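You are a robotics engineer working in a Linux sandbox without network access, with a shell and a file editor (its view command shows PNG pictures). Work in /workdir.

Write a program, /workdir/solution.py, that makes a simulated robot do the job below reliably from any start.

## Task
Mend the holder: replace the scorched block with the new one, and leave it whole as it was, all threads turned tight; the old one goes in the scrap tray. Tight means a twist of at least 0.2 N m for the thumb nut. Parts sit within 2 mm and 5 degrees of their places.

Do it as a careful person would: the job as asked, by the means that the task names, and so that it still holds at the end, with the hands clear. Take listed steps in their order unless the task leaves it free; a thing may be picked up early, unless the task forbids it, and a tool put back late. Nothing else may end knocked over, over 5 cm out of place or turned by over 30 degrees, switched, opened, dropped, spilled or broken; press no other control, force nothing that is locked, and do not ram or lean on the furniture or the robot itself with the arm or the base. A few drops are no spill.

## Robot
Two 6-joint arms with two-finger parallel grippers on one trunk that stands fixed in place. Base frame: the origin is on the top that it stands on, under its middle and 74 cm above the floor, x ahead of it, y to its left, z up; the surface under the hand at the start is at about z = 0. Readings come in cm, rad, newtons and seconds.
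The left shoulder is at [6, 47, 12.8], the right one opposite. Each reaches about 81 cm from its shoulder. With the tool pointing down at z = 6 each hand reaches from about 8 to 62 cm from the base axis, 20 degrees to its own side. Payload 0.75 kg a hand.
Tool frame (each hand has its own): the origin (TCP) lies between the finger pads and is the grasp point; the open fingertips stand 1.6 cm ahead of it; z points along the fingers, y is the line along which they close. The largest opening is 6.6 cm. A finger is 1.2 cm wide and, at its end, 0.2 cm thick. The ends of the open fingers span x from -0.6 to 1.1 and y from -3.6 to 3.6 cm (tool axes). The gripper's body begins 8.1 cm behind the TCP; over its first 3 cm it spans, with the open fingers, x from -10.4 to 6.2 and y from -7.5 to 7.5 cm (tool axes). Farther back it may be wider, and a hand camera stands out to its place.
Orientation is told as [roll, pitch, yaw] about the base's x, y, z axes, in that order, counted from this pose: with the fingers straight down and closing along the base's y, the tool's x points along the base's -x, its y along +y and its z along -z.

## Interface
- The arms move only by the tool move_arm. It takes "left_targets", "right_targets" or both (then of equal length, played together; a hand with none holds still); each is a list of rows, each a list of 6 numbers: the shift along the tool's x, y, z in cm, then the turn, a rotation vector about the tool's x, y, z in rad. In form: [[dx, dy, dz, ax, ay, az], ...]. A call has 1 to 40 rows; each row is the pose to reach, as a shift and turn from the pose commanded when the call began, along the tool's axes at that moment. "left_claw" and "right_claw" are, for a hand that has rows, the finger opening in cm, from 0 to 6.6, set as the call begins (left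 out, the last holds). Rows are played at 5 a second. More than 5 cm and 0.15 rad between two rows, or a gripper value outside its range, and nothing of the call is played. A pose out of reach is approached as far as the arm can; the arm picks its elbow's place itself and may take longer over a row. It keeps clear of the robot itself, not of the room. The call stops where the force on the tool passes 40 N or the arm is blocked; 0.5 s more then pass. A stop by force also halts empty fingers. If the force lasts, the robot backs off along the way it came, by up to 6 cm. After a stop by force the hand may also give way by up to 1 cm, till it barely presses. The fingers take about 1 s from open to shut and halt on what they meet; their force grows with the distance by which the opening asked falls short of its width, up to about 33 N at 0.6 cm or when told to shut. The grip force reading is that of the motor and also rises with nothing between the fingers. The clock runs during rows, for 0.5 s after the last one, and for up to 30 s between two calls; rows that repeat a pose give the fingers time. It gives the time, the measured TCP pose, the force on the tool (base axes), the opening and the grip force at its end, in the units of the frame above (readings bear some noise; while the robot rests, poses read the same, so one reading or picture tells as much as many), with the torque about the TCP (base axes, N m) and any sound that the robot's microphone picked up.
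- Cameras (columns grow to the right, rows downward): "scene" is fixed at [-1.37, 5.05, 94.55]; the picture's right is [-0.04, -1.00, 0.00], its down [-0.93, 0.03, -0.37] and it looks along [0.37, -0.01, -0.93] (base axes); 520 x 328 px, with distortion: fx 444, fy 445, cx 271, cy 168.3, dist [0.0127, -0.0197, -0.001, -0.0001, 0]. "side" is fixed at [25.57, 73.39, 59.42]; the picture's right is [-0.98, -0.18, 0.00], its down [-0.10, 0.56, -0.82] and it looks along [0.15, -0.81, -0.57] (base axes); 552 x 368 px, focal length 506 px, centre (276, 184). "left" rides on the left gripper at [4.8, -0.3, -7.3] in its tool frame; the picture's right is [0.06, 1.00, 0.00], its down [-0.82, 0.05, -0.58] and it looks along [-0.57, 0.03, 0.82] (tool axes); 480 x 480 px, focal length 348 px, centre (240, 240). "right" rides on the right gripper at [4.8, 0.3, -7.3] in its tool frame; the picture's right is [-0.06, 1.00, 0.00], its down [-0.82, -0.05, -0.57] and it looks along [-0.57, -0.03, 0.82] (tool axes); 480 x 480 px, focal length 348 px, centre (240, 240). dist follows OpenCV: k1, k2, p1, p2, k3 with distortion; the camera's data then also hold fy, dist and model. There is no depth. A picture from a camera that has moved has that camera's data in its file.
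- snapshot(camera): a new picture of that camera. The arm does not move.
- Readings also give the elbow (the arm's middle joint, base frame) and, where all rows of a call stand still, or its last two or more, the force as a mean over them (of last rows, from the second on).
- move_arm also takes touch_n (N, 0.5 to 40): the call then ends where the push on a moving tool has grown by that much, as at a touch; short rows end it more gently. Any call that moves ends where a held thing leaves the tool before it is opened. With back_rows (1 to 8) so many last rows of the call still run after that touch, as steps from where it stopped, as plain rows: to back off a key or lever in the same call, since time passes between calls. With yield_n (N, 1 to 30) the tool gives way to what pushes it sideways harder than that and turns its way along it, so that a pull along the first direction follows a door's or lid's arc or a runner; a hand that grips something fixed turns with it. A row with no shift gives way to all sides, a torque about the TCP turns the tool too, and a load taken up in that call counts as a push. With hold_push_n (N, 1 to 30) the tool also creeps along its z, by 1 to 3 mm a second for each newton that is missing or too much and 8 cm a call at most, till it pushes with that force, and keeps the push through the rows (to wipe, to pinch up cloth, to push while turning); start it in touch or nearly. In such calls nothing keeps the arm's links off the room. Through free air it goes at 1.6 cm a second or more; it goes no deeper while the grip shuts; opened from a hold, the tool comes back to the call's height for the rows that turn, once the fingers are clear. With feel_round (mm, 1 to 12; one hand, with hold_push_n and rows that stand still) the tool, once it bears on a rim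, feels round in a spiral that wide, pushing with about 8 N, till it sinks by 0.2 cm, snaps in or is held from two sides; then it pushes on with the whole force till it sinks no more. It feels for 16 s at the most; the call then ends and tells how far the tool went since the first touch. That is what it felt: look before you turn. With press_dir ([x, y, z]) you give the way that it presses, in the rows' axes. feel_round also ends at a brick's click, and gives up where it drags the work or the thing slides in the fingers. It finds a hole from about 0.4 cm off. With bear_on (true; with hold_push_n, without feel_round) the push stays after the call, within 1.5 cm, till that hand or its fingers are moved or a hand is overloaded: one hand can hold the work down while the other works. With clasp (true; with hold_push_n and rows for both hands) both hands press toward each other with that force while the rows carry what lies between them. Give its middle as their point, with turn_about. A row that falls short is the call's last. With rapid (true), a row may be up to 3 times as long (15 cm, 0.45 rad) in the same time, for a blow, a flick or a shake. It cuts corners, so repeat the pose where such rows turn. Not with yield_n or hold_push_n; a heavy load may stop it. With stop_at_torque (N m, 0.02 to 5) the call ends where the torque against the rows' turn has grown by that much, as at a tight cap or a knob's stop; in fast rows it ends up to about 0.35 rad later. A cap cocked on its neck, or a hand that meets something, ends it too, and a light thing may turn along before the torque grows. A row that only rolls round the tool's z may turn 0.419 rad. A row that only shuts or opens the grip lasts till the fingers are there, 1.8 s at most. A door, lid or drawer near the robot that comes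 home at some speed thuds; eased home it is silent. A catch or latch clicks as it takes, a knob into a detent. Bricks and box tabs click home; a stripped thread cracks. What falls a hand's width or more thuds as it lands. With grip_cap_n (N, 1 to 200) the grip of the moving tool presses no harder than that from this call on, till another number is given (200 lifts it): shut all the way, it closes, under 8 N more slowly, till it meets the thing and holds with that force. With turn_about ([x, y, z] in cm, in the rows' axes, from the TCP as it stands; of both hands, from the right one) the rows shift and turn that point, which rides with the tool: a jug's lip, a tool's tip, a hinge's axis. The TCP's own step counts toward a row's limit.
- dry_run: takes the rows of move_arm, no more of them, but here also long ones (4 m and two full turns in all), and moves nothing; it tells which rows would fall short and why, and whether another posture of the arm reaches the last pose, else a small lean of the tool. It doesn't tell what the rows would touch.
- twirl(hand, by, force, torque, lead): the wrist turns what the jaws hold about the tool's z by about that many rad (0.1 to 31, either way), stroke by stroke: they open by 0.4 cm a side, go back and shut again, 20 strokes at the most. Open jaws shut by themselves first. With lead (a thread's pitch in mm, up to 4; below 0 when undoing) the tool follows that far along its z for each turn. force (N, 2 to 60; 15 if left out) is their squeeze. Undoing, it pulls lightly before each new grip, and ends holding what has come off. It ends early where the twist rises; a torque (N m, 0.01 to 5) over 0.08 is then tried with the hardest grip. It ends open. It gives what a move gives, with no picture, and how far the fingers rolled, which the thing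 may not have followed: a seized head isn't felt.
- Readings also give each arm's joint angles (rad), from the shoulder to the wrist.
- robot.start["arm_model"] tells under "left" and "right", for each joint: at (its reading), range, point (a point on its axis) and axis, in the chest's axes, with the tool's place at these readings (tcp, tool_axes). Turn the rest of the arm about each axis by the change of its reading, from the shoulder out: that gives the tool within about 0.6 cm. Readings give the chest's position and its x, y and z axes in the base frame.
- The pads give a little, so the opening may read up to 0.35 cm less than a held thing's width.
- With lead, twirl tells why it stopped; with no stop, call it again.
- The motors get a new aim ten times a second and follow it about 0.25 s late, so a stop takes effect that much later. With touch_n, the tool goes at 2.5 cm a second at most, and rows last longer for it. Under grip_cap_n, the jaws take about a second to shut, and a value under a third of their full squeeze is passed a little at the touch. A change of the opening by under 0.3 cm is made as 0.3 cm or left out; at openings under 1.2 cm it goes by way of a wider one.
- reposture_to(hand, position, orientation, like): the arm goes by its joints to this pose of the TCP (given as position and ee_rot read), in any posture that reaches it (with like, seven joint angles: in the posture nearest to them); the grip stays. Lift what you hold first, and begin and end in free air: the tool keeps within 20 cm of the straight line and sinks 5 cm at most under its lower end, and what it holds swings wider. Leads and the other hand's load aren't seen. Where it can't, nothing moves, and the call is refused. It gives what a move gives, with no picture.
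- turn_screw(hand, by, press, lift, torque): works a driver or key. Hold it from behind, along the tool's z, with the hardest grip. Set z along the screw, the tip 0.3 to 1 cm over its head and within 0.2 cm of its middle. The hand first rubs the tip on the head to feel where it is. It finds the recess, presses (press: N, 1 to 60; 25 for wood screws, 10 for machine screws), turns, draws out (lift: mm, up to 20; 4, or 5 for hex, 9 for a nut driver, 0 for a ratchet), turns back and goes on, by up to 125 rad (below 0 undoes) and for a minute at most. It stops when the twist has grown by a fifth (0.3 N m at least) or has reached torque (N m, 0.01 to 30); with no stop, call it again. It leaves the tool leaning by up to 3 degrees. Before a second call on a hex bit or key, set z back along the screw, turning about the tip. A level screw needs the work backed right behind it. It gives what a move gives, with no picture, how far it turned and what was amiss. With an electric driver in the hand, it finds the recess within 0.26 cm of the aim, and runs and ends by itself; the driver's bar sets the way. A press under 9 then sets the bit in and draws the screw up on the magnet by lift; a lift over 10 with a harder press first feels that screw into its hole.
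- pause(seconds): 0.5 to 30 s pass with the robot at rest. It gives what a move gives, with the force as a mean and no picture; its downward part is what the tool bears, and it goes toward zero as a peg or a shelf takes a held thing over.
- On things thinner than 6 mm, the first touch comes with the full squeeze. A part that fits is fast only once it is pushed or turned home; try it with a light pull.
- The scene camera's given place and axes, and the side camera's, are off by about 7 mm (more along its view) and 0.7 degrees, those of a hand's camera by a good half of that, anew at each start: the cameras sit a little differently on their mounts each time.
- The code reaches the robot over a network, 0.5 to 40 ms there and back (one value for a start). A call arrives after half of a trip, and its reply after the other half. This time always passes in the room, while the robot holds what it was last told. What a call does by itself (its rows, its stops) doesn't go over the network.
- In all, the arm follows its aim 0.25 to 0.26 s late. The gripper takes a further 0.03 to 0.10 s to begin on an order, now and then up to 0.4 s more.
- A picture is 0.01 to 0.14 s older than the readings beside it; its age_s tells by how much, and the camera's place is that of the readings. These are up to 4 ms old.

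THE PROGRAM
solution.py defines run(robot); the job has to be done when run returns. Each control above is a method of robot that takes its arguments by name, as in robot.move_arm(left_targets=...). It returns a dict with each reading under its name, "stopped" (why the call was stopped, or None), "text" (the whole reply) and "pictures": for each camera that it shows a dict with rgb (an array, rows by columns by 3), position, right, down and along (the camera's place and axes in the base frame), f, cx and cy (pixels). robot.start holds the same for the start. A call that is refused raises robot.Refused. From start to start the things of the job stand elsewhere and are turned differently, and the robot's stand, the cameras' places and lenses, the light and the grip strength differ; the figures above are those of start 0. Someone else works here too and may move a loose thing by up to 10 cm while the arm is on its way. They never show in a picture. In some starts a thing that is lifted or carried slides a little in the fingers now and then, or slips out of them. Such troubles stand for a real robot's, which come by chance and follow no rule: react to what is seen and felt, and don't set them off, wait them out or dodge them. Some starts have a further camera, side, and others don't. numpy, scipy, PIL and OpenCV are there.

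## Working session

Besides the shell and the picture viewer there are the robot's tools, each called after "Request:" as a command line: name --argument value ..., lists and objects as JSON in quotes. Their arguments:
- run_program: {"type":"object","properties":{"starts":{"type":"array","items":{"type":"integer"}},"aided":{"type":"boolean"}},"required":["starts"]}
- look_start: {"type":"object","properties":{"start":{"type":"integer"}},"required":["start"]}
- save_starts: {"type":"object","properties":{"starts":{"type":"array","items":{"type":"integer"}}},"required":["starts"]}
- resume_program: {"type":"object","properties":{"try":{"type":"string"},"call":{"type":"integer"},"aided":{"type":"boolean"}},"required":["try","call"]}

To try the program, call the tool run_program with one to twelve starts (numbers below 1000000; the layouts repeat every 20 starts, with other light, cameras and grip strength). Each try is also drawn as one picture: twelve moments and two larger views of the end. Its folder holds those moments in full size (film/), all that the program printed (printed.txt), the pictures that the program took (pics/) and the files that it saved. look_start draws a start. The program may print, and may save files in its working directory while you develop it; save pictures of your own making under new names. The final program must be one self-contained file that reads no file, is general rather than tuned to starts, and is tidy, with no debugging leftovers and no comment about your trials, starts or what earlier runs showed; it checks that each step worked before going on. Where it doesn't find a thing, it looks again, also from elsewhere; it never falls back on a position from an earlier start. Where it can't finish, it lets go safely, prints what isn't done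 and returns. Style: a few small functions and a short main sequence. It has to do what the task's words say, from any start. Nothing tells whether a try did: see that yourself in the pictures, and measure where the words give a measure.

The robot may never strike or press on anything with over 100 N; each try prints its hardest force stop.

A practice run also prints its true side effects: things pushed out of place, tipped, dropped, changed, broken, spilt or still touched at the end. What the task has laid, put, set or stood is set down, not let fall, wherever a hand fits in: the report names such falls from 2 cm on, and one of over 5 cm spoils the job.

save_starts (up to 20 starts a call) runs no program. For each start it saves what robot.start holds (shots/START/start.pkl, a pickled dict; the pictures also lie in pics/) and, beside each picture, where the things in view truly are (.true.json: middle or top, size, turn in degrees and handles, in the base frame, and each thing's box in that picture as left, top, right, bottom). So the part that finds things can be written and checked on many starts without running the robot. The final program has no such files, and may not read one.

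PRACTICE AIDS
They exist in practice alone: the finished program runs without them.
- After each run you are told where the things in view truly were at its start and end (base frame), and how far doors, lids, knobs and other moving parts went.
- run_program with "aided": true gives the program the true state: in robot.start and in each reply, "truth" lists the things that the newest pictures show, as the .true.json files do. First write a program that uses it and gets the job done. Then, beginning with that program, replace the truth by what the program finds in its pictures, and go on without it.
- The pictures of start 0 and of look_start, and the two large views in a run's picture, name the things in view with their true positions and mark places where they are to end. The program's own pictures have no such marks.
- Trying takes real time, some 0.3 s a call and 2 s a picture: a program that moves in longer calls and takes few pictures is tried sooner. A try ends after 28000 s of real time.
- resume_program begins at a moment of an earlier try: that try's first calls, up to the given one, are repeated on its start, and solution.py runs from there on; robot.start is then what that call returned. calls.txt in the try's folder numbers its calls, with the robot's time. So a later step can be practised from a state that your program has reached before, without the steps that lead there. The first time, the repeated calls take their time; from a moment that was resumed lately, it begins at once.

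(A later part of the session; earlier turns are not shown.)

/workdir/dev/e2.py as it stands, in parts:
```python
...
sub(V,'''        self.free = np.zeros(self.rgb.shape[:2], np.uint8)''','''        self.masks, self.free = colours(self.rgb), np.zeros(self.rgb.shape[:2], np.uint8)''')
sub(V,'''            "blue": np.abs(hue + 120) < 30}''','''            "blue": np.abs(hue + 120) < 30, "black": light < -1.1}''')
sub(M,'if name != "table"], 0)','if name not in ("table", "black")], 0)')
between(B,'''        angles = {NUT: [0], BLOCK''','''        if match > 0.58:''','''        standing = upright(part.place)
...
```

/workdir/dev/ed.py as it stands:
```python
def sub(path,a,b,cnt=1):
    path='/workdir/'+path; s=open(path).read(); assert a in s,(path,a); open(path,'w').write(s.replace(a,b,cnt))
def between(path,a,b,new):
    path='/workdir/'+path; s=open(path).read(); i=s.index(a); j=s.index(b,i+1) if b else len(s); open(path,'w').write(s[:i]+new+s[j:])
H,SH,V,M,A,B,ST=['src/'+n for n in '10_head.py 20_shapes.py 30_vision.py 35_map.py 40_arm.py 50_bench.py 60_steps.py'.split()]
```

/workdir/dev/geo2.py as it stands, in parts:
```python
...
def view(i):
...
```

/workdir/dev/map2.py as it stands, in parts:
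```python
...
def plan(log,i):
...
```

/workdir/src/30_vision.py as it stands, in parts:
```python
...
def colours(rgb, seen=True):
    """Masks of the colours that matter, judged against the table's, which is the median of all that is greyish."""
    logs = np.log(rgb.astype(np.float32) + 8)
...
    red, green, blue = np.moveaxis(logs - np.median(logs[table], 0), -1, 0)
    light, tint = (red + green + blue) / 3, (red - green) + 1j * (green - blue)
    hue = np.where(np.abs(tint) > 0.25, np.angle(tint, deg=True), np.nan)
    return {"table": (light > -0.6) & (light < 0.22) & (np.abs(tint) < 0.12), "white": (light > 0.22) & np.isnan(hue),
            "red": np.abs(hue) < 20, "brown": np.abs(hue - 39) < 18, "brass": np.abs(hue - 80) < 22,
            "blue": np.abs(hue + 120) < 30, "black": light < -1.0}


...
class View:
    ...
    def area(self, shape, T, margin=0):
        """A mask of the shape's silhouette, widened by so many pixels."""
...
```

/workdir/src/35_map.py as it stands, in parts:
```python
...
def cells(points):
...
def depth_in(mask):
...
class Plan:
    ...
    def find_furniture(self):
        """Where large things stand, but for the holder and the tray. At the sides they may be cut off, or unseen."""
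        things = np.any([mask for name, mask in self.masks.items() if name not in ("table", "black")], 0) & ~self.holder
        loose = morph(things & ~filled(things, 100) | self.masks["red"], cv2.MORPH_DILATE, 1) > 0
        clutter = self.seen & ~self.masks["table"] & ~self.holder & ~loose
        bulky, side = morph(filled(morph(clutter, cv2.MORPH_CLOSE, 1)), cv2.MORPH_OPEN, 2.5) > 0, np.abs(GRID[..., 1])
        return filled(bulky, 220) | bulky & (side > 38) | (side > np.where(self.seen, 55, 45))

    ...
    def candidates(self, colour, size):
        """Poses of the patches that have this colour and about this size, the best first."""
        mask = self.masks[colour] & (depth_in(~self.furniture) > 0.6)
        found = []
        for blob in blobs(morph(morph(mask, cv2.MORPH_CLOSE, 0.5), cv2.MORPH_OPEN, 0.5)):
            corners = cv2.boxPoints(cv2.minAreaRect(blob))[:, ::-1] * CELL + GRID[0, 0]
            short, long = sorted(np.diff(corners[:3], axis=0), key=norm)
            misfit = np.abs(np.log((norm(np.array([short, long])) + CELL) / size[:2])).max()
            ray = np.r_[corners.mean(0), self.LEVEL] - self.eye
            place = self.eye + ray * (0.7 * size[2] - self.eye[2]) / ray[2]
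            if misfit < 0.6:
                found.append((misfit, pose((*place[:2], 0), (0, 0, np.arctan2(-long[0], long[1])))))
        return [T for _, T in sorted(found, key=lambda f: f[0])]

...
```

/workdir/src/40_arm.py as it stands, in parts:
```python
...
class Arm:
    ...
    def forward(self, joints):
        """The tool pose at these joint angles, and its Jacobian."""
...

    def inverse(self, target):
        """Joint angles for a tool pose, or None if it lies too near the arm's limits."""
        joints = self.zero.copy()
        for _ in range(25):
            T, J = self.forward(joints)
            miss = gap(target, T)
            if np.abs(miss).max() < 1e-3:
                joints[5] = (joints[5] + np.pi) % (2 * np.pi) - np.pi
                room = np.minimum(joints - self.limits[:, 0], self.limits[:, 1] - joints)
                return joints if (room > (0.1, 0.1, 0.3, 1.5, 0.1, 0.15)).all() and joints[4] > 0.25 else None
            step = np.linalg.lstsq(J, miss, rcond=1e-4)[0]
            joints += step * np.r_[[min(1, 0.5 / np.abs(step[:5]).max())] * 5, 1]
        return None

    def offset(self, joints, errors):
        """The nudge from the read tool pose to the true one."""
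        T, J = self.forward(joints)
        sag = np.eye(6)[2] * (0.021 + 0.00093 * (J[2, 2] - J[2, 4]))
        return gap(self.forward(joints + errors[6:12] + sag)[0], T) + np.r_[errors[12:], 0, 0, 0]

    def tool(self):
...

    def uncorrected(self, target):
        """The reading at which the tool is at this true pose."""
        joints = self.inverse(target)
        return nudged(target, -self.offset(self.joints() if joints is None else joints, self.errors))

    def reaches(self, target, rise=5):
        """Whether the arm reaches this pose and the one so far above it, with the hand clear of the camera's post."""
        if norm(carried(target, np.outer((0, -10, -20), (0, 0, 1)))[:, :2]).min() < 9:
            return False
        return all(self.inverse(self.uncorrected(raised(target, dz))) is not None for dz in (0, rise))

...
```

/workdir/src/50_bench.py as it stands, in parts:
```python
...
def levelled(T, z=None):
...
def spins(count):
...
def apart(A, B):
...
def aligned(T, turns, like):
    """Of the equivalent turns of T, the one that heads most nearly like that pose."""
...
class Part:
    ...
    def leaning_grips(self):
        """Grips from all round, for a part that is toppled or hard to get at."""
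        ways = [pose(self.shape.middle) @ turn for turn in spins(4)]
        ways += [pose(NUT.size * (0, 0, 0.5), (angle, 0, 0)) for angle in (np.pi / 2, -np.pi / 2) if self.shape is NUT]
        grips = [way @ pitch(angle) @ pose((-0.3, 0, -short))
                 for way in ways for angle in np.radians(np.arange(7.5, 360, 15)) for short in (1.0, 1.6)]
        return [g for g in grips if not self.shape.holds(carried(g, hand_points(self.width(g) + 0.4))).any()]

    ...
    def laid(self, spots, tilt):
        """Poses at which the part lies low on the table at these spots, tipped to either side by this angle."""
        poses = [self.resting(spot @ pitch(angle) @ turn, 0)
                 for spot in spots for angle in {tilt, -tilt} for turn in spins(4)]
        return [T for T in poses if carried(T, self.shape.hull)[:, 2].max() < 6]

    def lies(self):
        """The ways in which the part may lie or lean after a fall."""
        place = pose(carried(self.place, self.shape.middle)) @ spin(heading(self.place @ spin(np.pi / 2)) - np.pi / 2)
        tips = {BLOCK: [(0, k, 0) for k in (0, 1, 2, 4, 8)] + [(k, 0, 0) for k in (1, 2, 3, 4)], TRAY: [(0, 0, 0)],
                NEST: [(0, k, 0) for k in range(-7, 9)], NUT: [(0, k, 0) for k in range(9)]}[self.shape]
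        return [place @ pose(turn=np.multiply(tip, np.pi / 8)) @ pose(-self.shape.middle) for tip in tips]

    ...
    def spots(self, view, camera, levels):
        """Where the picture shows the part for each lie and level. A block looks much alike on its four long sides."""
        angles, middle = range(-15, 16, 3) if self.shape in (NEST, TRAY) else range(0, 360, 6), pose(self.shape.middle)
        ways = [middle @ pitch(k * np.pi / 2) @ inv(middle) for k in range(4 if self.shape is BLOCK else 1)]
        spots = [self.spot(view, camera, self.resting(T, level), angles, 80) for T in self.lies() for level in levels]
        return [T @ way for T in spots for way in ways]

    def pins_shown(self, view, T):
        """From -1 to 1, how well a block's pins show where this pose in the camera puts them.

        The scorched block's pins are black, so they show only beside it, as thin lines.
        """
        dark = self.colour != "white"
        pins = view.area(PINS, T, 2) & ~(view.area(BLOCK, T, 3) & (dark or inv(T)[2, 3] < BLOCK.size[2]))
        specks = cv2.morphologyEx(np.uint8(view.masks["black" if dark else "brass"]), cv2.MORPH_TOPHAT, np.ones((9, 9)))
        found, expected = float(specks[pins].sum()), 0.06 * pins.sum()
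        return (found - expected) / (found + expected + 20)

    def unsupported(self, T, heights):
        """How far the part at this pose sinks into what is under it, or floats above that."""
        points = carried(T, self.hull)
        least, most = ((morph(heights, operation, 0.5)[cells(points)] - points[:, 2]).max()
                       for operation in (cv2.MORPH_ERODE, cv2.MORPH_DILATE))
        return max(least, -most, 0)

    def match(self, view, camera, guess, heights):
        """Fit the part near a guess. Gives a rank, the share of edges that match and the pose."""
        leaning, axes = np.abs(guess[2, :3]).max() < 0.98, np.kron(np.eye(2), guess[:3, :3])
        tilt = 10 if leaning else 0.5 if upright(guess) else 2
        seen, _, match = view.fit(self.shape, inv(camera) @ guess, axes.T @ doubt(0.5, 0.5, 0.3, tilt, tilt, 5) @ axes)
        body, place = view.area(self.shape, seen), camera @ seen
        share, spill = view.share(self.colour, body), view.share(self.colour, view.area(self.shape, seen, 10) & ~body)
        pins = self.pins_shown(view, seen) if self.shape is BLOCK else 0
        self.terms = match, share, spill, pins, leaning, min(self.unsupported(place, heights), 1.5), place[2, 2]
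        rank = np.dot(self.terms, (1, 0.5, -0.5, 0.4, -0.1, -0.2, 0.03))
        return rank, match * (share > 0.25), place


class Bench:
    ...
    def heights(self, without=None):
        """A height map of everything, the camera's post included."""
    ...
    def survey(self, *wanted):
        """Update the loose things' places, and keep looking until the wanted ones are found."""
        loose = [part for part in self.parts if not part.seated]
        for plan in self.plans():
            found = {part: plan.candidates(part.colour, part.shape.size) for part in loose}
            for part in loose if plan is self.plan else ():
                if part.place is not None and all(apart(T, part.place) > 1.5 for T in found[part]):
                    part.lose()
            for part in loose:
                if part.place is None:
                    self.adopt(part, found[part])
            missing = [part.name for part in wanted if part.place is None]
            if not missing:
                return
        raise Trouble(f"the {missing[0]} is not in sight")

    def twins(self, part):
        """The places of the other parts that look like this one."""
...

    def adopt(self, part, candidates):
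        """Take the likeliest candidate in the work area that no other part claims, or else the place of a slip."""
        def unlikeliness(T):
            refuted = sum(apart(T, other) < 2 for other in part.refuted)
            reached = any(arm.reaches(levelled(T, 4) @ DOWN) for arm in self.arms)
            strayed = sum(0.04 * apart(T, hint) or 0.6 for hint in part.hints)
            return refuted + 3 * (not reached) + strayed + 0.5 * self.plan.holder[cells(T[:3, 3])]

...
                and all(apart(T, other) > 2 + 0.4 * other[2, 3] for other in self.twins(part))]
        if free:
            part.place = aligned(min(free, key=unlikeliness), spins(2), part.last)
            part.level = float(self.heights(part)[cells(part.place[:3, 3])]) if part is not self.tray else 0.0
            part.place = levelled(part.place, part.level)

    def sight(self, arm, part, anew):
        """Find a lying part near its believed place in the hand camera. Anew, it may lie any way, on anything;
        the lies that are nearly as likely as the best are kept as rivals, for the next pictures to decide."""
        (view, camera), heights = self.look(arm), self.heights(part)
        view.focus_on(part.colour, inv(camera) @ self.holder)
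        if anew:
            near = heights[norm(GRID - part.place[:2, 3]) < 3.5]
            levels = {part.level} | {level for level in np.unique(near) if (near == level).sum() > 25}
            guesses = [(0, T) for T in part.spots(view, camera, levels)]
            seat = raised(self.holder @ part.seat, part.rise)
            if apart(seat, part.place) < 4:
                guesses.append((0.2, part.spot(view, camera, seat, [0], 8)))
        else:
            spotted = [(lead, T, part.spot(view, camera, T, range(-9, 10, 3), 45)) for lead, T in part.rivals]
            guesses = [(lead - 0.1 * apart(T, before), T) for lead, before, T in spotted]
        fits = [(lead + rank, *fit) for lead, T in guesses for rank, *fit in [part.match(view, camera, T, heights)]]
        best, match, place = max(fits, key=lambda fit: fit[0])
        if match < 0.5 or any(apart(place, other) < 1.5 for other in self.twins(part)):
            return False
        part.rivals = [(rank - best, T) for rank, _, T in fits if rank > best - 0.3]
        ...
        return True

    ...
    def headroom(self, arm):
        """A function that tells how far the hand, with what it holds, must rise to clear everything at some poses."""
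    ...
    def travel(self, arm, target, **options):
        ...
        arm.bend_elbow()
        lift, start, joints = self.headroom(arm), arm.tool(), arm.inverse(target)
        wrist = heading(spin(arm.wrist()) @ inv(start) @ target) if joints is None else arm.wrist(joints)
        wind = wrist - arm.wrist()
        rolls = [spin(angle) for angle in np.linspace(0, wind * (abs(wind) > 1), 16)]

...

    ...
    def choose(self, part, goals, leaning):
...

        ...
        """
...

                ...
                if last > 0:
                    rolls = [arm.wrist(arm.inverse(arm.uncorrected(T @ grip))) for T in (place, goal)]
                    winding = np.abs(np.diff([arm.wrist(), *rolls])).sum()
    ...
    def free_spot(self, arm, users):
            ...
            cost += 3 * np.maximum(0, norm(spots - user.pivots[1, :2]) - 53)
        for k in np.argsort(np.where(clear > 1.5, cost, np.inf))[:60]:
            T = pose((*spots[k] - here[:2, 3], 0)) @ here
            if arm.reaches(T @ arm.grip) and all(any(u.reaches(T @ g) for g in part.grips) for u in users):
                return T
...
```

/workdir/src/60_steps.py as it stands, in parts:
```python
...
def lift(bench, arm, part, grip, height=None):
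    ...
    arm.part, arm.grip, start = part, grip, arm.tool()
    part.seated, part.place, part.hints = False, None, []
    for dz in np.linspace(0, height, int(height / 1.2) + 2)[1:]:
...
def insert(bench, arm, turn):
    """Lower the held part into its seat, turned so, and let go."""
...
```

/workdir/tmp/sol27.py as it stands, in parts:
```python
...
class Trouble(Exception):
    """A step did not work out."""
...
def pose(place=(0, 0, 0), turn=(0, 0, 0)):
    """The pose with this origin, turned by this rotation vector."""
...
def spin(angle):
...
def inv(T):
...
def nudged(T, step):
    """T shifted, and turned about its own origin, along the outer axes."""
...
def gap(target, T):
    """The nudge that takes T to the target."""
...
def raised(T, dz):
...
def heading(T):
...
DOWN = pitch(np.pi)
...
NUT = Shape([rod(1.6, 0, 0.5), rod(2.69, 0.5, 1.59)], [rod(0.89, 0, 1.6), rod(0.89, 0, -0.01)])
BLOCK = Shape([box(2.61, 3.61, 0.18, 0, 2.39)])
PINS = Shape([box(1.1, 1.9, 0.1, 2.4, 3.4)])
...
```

View /workdir/view/a.png

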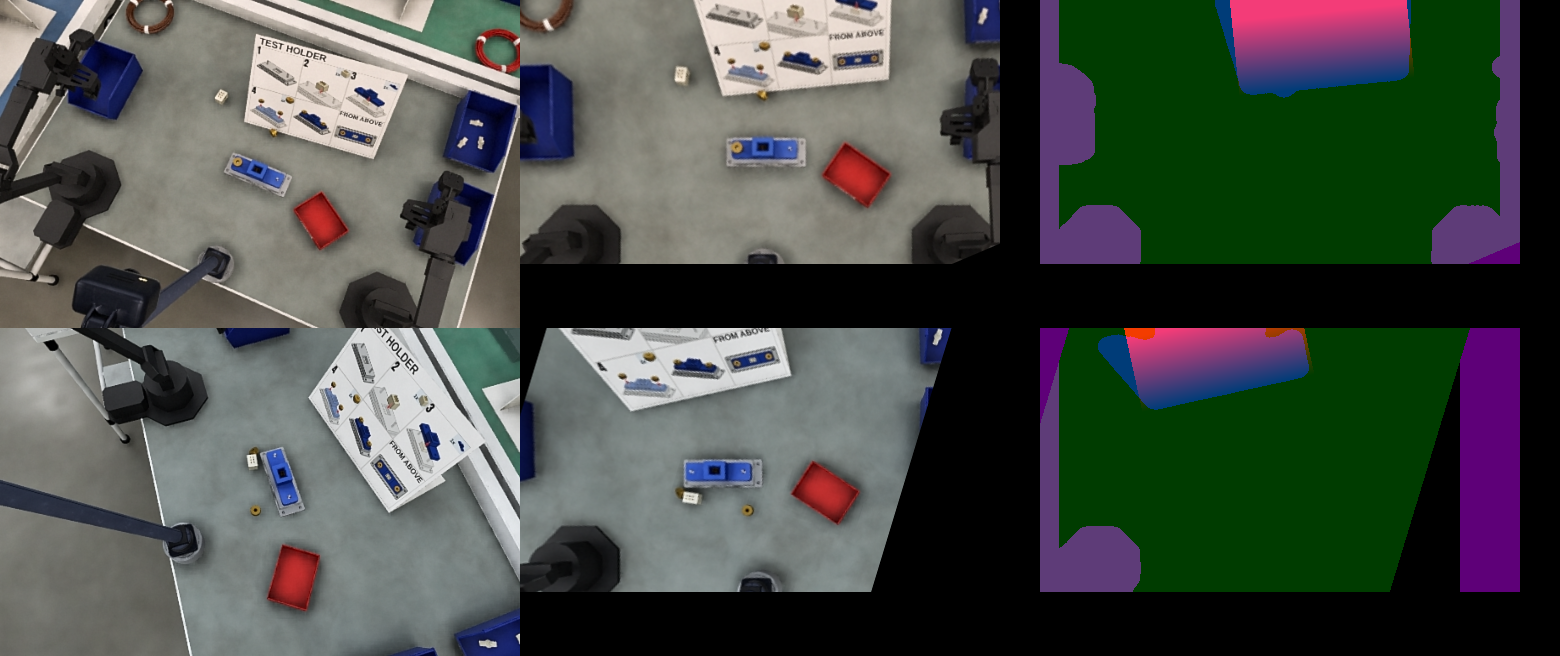

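```bash
cd /workdir && python3 - <<'E'
import sys; sys.path.insert(0,'dev')
from ed import *
sub(M,"55, 45))","55, 40))")
sub(M,'''        """Poses of the patches that have this colour and about this size, the best first."""
        mask = self.masks[colour] & (depth_in(~self.furniture) > 0.6)
''','''        """Poses of the patches that have this colour and about this size, the best first.

        Furniture is left out, but for its very edge where a brass nut may have rolled against it.
        """
        clear = depth_in(self.furniture) < 2.5 if colour == "brass" else depth_in(~self.furniture) > 0.6
        mask = self.masks[colour] & clear
''')
sub(V,'''"blue": np.abs(hue + 120) < 30, "black": light < -1.0}''','''"blue": np.abs(hue + 120) < 30}''')
sub(M,'''if name not in ("table", "black")], 0)''','''if name != "table"], 0)''')
between(B,"    def pins_shown(","    def unsupported(",'''    def pins_shown(self, view, T):
        """From -1 to 1, how well the new block's brass pins show where this pose in the camera puts them."""
        pins = view.area(PINS, T, 2) & ~(view.area(BLOCK, T) & (inv(T)[2, 3] < BLOCK.size[2]))
        found, expected = view.masks["brass"][pins].sum(), 0.06 * pins.sum()
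        return (found - expected) / (found + expected + 20)

''')
sub(B,"if self.shape is BLOCK else 0\n",'if self.colour == "white" else 0\n')
sub(B,"(0, 1, 2, 4, 8)","(0, 1, 2, 8)")
sub(B,'''        """Where the picture shows the part for each lie and level. A block looks much alike on its four long sides."""
''','''        """Where the picture shows the part for each lie and level.

        A block's outline is much alike on its four long sides; for the scorched one, it does not matter which is up.
        """
''')
sub(B,"range(4 if self.shape is BLOCK else 1)",'range(4 if self.colour == "white" else 1)')
sub(B,'''        ways = [pose(self.shape.middle) @ turn for turn in spins(4)]''','''        ways = [pose(self.shape.middle) @ turn for turn in spins(12 if self.shape is NUT else 4)]''')
sub(B,'''for angle in {tilt, -tilt} for turn in spins(4)]''','''for angle in {tilt, -tilt} for turn in spins(12 if self.shape is NUT else 4)]''')
# refuted
between(B,"    def adopt(self","    def sight(self",'''    def adopt(self, part, candidates):
        """Take the likeliest candidate in the work area that no other part claims, or else the place of a slip."""
        def refutals(T):
            return sum(apart(T, other) < 2 for other in part.refuted)

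        def unlikeliness(T):
            reached = any(arm.reaches(levelled(T, 4) @ DOWN) for arm in self.arms)
            strayed = sum(0.04 * apart(T, hint) or 0.6 for hint in part.hints)
            return refutals(T) + 3 * (not reached) + strayed + 0.5 * self.plan.holder[cells(T[:3, 3])]

        free = [T for T in candidates + part.hints if apart(T, self.holder) < 45 and refutals(T) < 2
                and all(apart(T, other) > 2 + 0.4 * other[2, 3] for other in self.twins(part))]
        if free:
            part.place = aligned(min(free, key=unlikeliness), spins(2), part.last)
            part.level = float(self.heights(part)[cells(part.place[:3, 3])]) if part is not self.tray else 0.0
            part.place = levelled(part.place, part.level)

''')
sub(B,'''            missing = [part.name for part in wanted if part.place is None]
            if not missing:
                return
        raise Trouble(f"the {missing[0]} is not in sight")
''','''            missing = [part for part in wanted if part.place is None]
            if not missing:
                return
        missing[0].refuted = []
        raise Trouble(f"the {missing[0].name} is not in sight")
''')
sub(ST,"part.seated, part.place, part.hints = False, None, []","part.seated, part.place, part.hints, part.refuted = False, None, [], []")
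# IK
between(A,"    def inverse(self","    def offset(",'''    def inverse(self, target):
        """Joint angles that come as near as can be to a tool pose, and whether they get there within their limits."""
        joints = self.zero.copy()
        for _ in range(25):
            T, J = self.forward(joints)
            miss = gap(target, T)
            if np.abs(miss).max() < 1e-3:
                break
            step = np.linalg.lstsq(J, miss, rcond=1e-4)[0]
            joints += step * np.r_[[min(1, 0.5 / np.abs(step[:5]).max())] * 5, 1]
        joints[5] = (joints[5] + np.pi) % (2 * np.pi) - np.pi
        room = np.minimum(joints - self.limits[:, 0], self.limits[:, 1] - joints) - (0.1, 0.1, 0.3, 1.5, 0.1, 0.15)
        return joints, np.abs(miss).max() < 1e-3 and room.min() > 0 and joints[4] > 0.25

''')
sub(A,'''        joints = self.inverse(target)
        return nudged(target, -self.offset(self.joints() if joints is None else joints, self.errors))
''','''        joints, solved = self.inverse(target)
        return nudged(target, -self.offset(joints if solved else self.joints(), self.errors))
''')
sub(A,"raised(target, dz))) is not None for","raised(target, dz)))[1] for")
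sub(B,'''        lift, start, joints = self.headroom(arm), arm.tool(), arm.inverse(target)
        wrist = heading(spin(arm.wrist()) @ inv(start) @ target) if joints is None else arm.wrist(joints)
        wind = wrist - arm.wrist()
''','''        lift, start = self.headroom(arm), arm.tool()
        wind = arm.wrist_at(target) - arm.wrist()
''')
sub(B,"rolls = [arm.wrist(arm.inverse(arm.uncorrected(T @ grip))) for T in (place, goal)]","rolls = [arm.wrist_at(T @ grip) for T in (place, goal)]")
sub(A,'''    def uncorrected(self''','''    def wrist_at(self, target):
        return self.wrist(self.inverse(self.uncorrected(target))[0])

    def uncorrected(self''')
sub(B,'''        for k in np.argsort(np.where(clear > 1.5, cost, np.inf))[:60]:
            T = pose((*spots[k] - here[:2, 3], 0)) @ here
''','''        for turn, k in itertools.product(spins(2), np.argsort(np.where(clear > 1.5, cost, np.inf))[:60]):
            T = pose((*spots[k], 0)) @ turn @ pose((*-here[:2, 3], 0)) @ here
''')
E
grep -n "inverse(" src/*.py | cut -c1-140; awk 'length>120{print FILENAME": "FNR}' src/*.py
```

```text
src/40_arm.py:50:    def inverse(self, target):
src/40_arm.py:170:        return self.wrist(self.inverse(self.uncorrected(target))[0])
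src/40_arm.py:174:        joints, solved = self.inverse(target)
src/40_arm.py:181:        return all(self.inverse(self.uncorrected(raised(target, dz)))[1] for dz in (0, rise))
```

```bash
cd /workdir && cat final.sh mk.sh && wc -l src/*.py && cat src/10_head.py src/20_shapes.py
```

```text
#!/bin/sh
cat src/[1-6]*.py | grep -v '^ *say(' | sed -e :a -e '/^\n*$/{$d;N;ba' -e '}' > ${1:-solution.py}
#!/bin/sh
cd /workdir; cat src/[1-6]*.py dev/foot.py > solution.py; python3 -c "import solution"
   78 src/10_head.py
  103 src/20_shapes.py
  160 src/30_vision.py
  110 src/35_map.py
  236 src/40_arm.py
  416 src/50_bench.py
  410 src/60_steps.py
 1513 total
"""Mend the test holder: swap its scorched block for the new one.

Lengths are in cm and poses are 4 x 4 matrices in the base frame. Each arm first
calibrates itself on the holder, by fitting the holder's edges in its hand camera.
"""
import itertools

import cv2
import numpy as np
from scipy.optimize import least_squares
from scipy.spatial.transform import Rotation


class Trouble(Exception):
    """A step did not work out."""


# ---------------------------------------------------------------- poses

def pose(place=(0, 0, 0), turn=(0, 0, 0)):
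    """The pose with this origin, turned by this rotation vector."""
    T = np.eye(4)
    T[:3, :3], T[:3, 3] = cv2.Rodrigues(np.array(turn, float))[0], place
    return T


def spin(angle):
    return pose(turn=(0, 0, angle))


def inv(T):
    return np.linalg.inv(T)


def carried(T, points):
    return points @ T[:3, :3].T + T[:3, 3]


def twist(T):
    """A pose as six numbers: origin and rotation vector."""
    return np.r_[T[:3, 3], Rotation.from_matrix(T[:3, :3]).as_rotvec()]


def nudged(T, step):
    """T shifted, and turned about its own origin, along the outer axes."""
    out = pose(turn=step[3:]) @ T
    out[:3, 3] = T[:3, 3] + step[:3]
    return out


def gap(target, T):
    """The nudge that takes T to the target."""
    return np.r_[target[:3, 3] - T[:3, 3], twist(target @ inv(T))[3:]]


def pitch(angle):
    return pose(turn=(0, angle, 0))


def raised(T, dz):
    return pose((0, 0, dz)) @ T


def backed(T, distance):
    return T @ pose((0, 0, -distance))


def heading(T):
    return np.arctan2(T[1, 0], T[0, 0])


def norm(v):
    return np.linalg.norm(v, axis=-1)


DOWN = pitch(np.pi)


# ---------------------------------------------------------------- what the parts look like

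def box(size_x, size_y, radius, foot, top, x=0.0, y=0.0):
    """An upright box with rounded corners; a full radius makes it a cylinder."""
    return np.array([size_x / 2 - radius, size_y / 2 - radius, radius, foot, top, x, y])


def rim(solid, z, step=0.16):
    """Points round a box at height z, and the outward normals there."""
    half, radius, centre = solid[:2], solid[2], solid[5:]
    points, normals = [], []
    for k, out in enumerate(np.array([[1, 0], [0, 1], [-1, 0], [0, -1]])):
        along = np.array([-out[1], out[0]])
        for share in spread(2 * half[1 - k % 2], step):
            points.append((out + along * (2 * share - 1)) * half + out * radius)
            normals.append(out)
        for angle in spread(max(radius * np.pi / 2, step), step) * np.pi / 2:
            normals.append(out * np.cos(angle) + along * np.sin(angle))
            points.append((out + along) * half + normals[-1] * radius)
    return np.c_[points + centre, np.full(len(points), z)], np.c_[normals, np.zeros(len(points))]


def spread(length, step):
    count = int(round(length / step))
    return (np.arange(count) + 0.5) / max(count, 1)


class Shape:
    """A thing made of boxes. Marks are further edges on it, each the top rim of a box."""

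    def __init__(self, solids, marks=(), feet=True):
        self.solids, self.marks, self.feet = list(solids), list(marks), feet
        rims = [rim(s, s[4]) for s in self.solids + self.marks]
        rims += [rim(s, s[3]) for s in self.solids if feet]
        self.points, normals = (np.vstack(part) for part in zip(*rims))
        self.tangents = np.cross((0, 0, 1), normals)
        self.hull = np.vstack([rim(s, z, 0.4)[0] for s in self.solids for z in s[3:5]])
        self.size = self.hull.max(0) * (2, 2, 1)
        self.middle = np.array([0, 0, self.solids[-1][3:5].mean()])

    def holds(self, points):
        inside = np.zeros(points.shape[:-1], bool)
        for s in self.solids:
            out = np.abs(points[..., :2] - s[5:]) - s[:2]
            depth = norm(np.maximum(out, 0)) + np.minimum(out.max(-1), 0) - s[2]
            inside |= (depth < -0.005) & (points[..., 2] > s[3] + 0.005) & (points[..., 2] < s[4] - 0.005)
        return inside

    def hides(self, points, eye):
        rays = (eye - points) / norm(eye - points)[:, None]
        return self.holds(points[:, None] + rays[:, None] * np.arange(0.1, 7, 0.2)[:, None]).any(1)

    def edges(self, eye):
        """Points and directions of the edges seen from the eye, upright outlines included."""
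        points, tangents = [self.points], [self.tangents]
        for s in self.solids:
            ring = rim(s, 0, 0.04)[0]
            rays = ring - eye
            bearing = np.angle((rays[:, 0] + 1j * rays[:, 1]) / complex(*(s[5:] - eye[:2])))
            heights = s[3] + spread(s[4] - s[3], 0.16)[1:-1] * (s[4] - s[3])
            for corner in ring[[bearing.argmin(), bearing.argmax()]] if np.ptp(bearing) < 3 else ():
                points.append(corner + np.outer(heights, (0, 0, 1)))
                tangents.append(np.tile((0.0, 0.0, 1.0), (len(heights), 1)))
        points, tangents = np.vstack(points), np.vstack(tangents)
        seen = ~self.hides(points, eye)
        return points[seen], tangents[seen]


class Fingers:
    """The outline of both fingers in the tool frame, as the hand camera sees it."""
    CORNERS = np.array([[1.268, 1.103, -0.5], [0.828, 0.166, 1.658], [0.828, 0.016, 1.658],
                        [-0.16, 0.014, 1.658], [-1.506, 0.391, -2.0]])

    def __init__(self, width):
        self.chains = [(self.CORNERS + (0, width / 2, 0)) * (1, side, 1) for side in (1, -1)]

    def edges(self, eye):
        runs = [(a, b - a) for chain in self.chains for a, b in zip(chain, chain[1:])]
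        points = [a + np.outer(spread(norm(d), 0.1), d) for a, d in runs]
        return np.vstack(points), np.vstack([np.tile(d / norm(d), (len(p), 1)) for (_, d), p in zip(runs, points)])


def rod(width, foot, top, y=0.0):
    return box(width, width, width / 2, foot, top, y=y)


def shifted(boxes, T):
    return [b + (0, 0, 0, T[2, 3], T[2, 3], T[0, 3], T[1, 3]) for b in boxes]


# A thing's frame lies under its middle, with y along its length.
STUDS, STUD_TOP, PITCH, POCKET = (-6.4, 6.4), 4.54, 0.125, box(2.96, 3.97, 0, 1.4, 2.4)
BASE = Shape([box(7.15, 20.07, 0.57, 0, 0.49), box(6.32, 16.3, 0.36, 0.49, 2.4)]
             + [rod(0.78, 2.4, 4.44, y) for y in STUDS],
             [POCKET] + [rod(0.58, 0, STUD_TOP, y) for y in STUDS], feet=False)
NEST = Shape([box(4.4, 16, 0.62, 0, 1.4), box(4.4, 5.2, 0.34, 1.4, 3.6)],
             [box(2.3, 3.1, 0, 0, 3.6)] + [rod(0.86, 0, 1.4, y) for y in STUDS])
NUT = Shape([rod(1.6, 0, 0.5), rod(2.69, 0.5, 1.59)], [rod(0.89, 0, 1.6), rod(0.89, 0, -0.01)])
BLOCK = Shape([box(2.61, 3.61, 0.18, 0, 2.39)])
PINS = Shape([box(1.1, 1.9, 0.1, 2.4, 3.4)])
TRAY, TRAY_FLOOR = Shape([box(10, 14, 0.1, 0, 2.8)], feet=False), 0.4
```

```bash
cd /workdir && cat src/30_vision.py
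```

```text
# ---------------------------------------------------------------- fitting shapes to hand pictures

def camera_pose(picture):
    T = pose(picture["position"])
    T[:3, :3] = Rotation.from_matrix(np.c_[picture["right"], picture["down"], picture["along"]]).as_matrix()
    return T


def colours(rgb, seen=True):
    """Masks of the colours that matter, judged against the table's, which is the median of all that is greyish."""
    logs = np.log(rgb.astype(np.float32) + 8)
    table = seen & (np.ptp(rgb, axis=2) < 0.42 * rgb.max(2)) & (rgb.max(2) > 50)
    red, green, blue = np.moveaxis(logs - np.median(logs[table], 0), -1, 0)
    light, tint = (red + green + blue) / 3, (red - green) + 1j * (green - blue)
    hue = np.where(np.abs(tint) > 0.25, np.angle(tint, deg=True), np.nan)
    return {"table": (light > -0.6) & (light < 0.22) & (np.abs(tint) < 0.12), "white": (light > 0.22) & np.isnan(hue),
            "red": np.abs(hue) < 20, "brown": np.abs(hue - 39) < 18, "brass": np.abs(hue - 80) < 22,
            "blue": np.abs(hue + 120) < 30}


def metal(rgb, holder):
    """Of these pixels on the holder, those of its bare base, which is as bright as the new block but more bluish."""
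    warmth = np.log((rgb[..., 0] + 8.0) / (rgb[..., 2] + 8.0))
    return holder & (warmth < np.median(warmth[holder]) + 0.04) if holder.any() else holder


class View:
    """One hand picture. Poses passed to it are in the camera's frame."""

    def __init__(self, picture):
        self.rgb, self.focal = picture["rgb"], picture["f"]
        self.centre = np.array([picture["cx"], picture["cy"]]) - 0.5
        lab = cv2.cvtColor(self.rgb.astype(np.float32) / 255, cv2.COLOR_RGB2Lab)
        self.lab = cv2.GaussianBlur(lab * np.float32([2.2, 1.5, 1.5]), (0, 0), 0.7)
        self.masks, self.free = colours(self.rgb), np.zeros(self.rgb.shape[:2], np.uint8)
        self.free[4:-4, 4:-4], self.focus = 1, 1

    def pixels(self, points):
        return points[..., :2] / np.maximum(points[..., 2:], 0.5) * self.focal + self.centre

    def cover(self, outline, margin=5):
        """Leave out the part of the picture within this outline."""
        outline = [np.int32(np.round(outline))]
        cv2.fillPoly(self.free, outline, 0)
        cv2.polylines(self.free, outline, True, 0, 2 * margin)

    def cover_fingers(self, tool, width):
        for chain in Fingers(width).chains:
            p = self.pixels(carried(tool, chain))
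            outer, inner = p[1] + 6 * (p[0] - p[1]), p[3] + 4 * (p[4] - p[3])
            self.cover(np.vstack([outer, p[1:4], inner, (outer[0], inner[1])]))

    def silhouette(self, shape, T):
        return cv2.convexHull(np.int32(np.round(self.pixels(carried(T, shape.hull)))))[:, 0]

    def area(self, shape, T, margin=0):
        """A mask of the shape's silhouette, widened by so many pixels."""
        outline = self.silhouette(shape, T)
        inside = cv2.fillConvexPoly(np.zeros_like(self.free), outline, 1)
        return cv2.polylines(inside, [outline], True, 1, 2 * margin + 1) & self.free > 0

    def share(self, colour, area):
        return self.masks[colour][area].sum() / max(area.sum(), 1)

    def focus_on(self, colour, holder):
        """Have search() heed only edges near this colour. The holder's pose tells its metal from what is white."""
        grey = self.area(BASE, holder) & (self.masks["white"] | self.masks["table"])
        self.masks["white"] = (self.masks["white"] | grey) & ~metal(cv2.blur(self.rgb, (3, 3)), grey)
        patches = cv2.morphologyEx(np.uint8(self.masks[colour]), cv2.MORPH_OPEN, np.ones((5, 5)))
        self.focus = np.maximum(cv2.dilate(patches, np.ones((15, 15))), np.float32(0.2))

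    def outline(self, shape, T):
        """The shape's visible edge points, their pixels and the edges' normals in the picture."""
        points, tangents = shape.edges(inv(T)[:3, 3])
        pixels = self.pixels(carried(T, points))
        run = self.pixels(carried(T, points + 0.02 * tangents)) - pixels
        return points, pixels, np.c_[run[:, 1], -run[:, 0]] / (norm(run)[:, None] + 1e-9)

    def is_free(self, pixels):
        column, row = np.clip(np.int32(np.round(pixels)), 0, np.array(self.free.shape[::-1]) - 1).T
        return self.free[row, column] > 0

    def nearest_edges(self, pixels, normals, reach):
        """How far along each normal the strongest edge lies, and a weight for it."""
        steps = np.arange(-reach - 1.5, reach + 1.6, 0.5)
        along = normals[:, None, None, ::-1] * (1, -1) * np.array([-2.0, 0.0, 2.0])[:, None]
        grid = pixels[:, None, None] + normals[:, None, None] * steps[:, None, None] + along
        colours = cv2.remap(self.lab, grid.reshape(len(pixels), -1, 2).astype(np.float32), None, cv2.INTER_LINEAR,
                            borderMode=cv2.BORDER_REPLICATE).reshape(len(pixels), len(steps), 3, 3).mean(2)
        slope, steps = norm(colours[:, 4:] - colours[:, :-4]), steps[2:-2]
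        peaks = (slope[:, 1:-1] >= slope[:, :-2]) & (slope[:, 1:-1] >= slope[:, 2:])
        best = np.argmax(peaks * (np.sqrt(slope) * np.exp(-0.5 * (steps / reach) ** 2))[:, 1:-1], 1) + 1
        before, peak, after = (slope[np.arange(len(best)), best + k] for k in (-1, 0, 1))
        bend = np.minimum(before - 2 * peak + after, -1e-6)
        offsets = steps[best] + np.clip(0.25 * (before - after) / bend, -0.5, 0.5)
        usable = peaks.any(1) & (peak > 5) & self.is_free(pixels + normals * offsets[:, None])
        return offsets, usable * np.minimum(peak / 20, 1)

    def fit(self, shape, guess, doubt, reaches=(8, 6, 4, 3, 2, 2), start=None):
        """Refine a pose whose covariance, in the shape's own axes, is doubt.

        Gives the pose, the information that the picture holds on it, and the share of edges that match.
        """
        T, prior = guess if start is None else start, inv(doubt)
        for reach in reaches:
            points, pixels, normals = self.outline(shape, T)
            free = self.is_free(pixels)
            if free.sum() < 15:
                return guess, np.zeros((6, 6)), 0.0
            points, pixels, normals = points[free], pixels[free], normals[free]
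            offsets, weights = self.nearest_edges(pixels, normals, reach)
            q = carried(T, points)
            pull = np.c_[normals, -(normals * q[:, :2]).sum(1) / q[:, 2]] * self.focal / q[:, 2:] @ T[:3, :3]
            J, step, drift = np.c_[pull, np.cross(points, pull)], np.zeros(6), twist(inv(guess) @ T)
            for _ in range(5):
                misses = offsets - J @ step
                trust = weights / (1 + (4 * misses / reach) ** 2) / (1 + reach / 2) ** 2
                information = J.T @ (J * trust[:, None])
                step = np.linalg.solve(information + prior, J.T @ (trust * offsets) - prior @ drift)
            T = T @ pose(step[:3], step[3:])
        return T, information, np.mean((weights > 0) & (np.abs(misses) < 1))

    def search(self, shape, guesses, reach):
        """Slide each guess over the picture by up to reach pixels; gives (slid, guess) pairs, the best match first."""
        smooth = cv2.GaussianBlur(self.lab, (0, 0), 1.6)
        gx, gy = cv2.Sobel(smooth, -1, 1, 0) / 8, cv2.Sobel(smooth, -1, 0, 1) / 8
        across = [norm(gx * np.cos(a) + gy * np.sin(a)) for a in np.arange(8) * np.pi / 8]
        maps = [np.pad(np.clip(across[k] - across[k - 4], 0, 5) * self.free * self.focus, 2 * reach) for k in range(8)]
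        size, found = 2 * reach + 1, []
        for T in guesses:
            _, pixels, normals = self.outline(shape, T)
            slants = np.int32(np.round(np.arctan2(normals[:, 1], normals[:, 0]) * 8 / np.pi)) % 8
            score = np.zeros((size, size), np.float32)
            for (x, y), k in zip(np.int32(np.round(pixels)) + reach, slants):
                if 0 <= min(x, y) and max(x, y) + size <= len(maps[k]):
                    score += maps[k][y:y + size, x:x + size]
            shift = np.array(cv2.minMaxLoc(score)[3]) - reach
            middle = np.median(pixels, 0) - self.centre
            swing = Rotation.align_vectors([np.r_[middle + shift, self.focal]], [np.r_[middle, self.focal]])[0]
            found.append((score.max() / np.sqrt(len(pixels)), pose(turn=swing.as_rotvec()) @ T, T))
        return [f[1:] for f in sorted(found, key=lambda f: -f[0])]

    def find(self, shape, guess, doubt, reach):
        """Like fit, for a pose that may be far off: the best fit from several likely poses."""
        steps = np.random.default_rng(0).multivariate_normal(np.zeros(6), doubt, 50)
        starts = [T for T, _ in self.search(shape, [guess @ pose(step[:3], step[3:]) for step in steps], reach)[:5]]
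        fits = [self.fit(shape, guess, doubt, (16, 12, 8, 6, 4, 3, 2, 2), start) for start in [guess] + starts]
        return max(fits, key=lambda fit: fit[2] * np.trace(fit[1]) ** 0.1)


def doubt(*sigmas):
    """A covariance from three sigmas in cm and three in degrees."""
    return np.diag(np.r_[sigmas[:3], np.radians(sigmas[3:])] ** 2)


def root(information):
    values, axes = np.linalg.eigh(information)
    return np.sqrt(np.maximum(values, 0))[:, None] * axes.T
```

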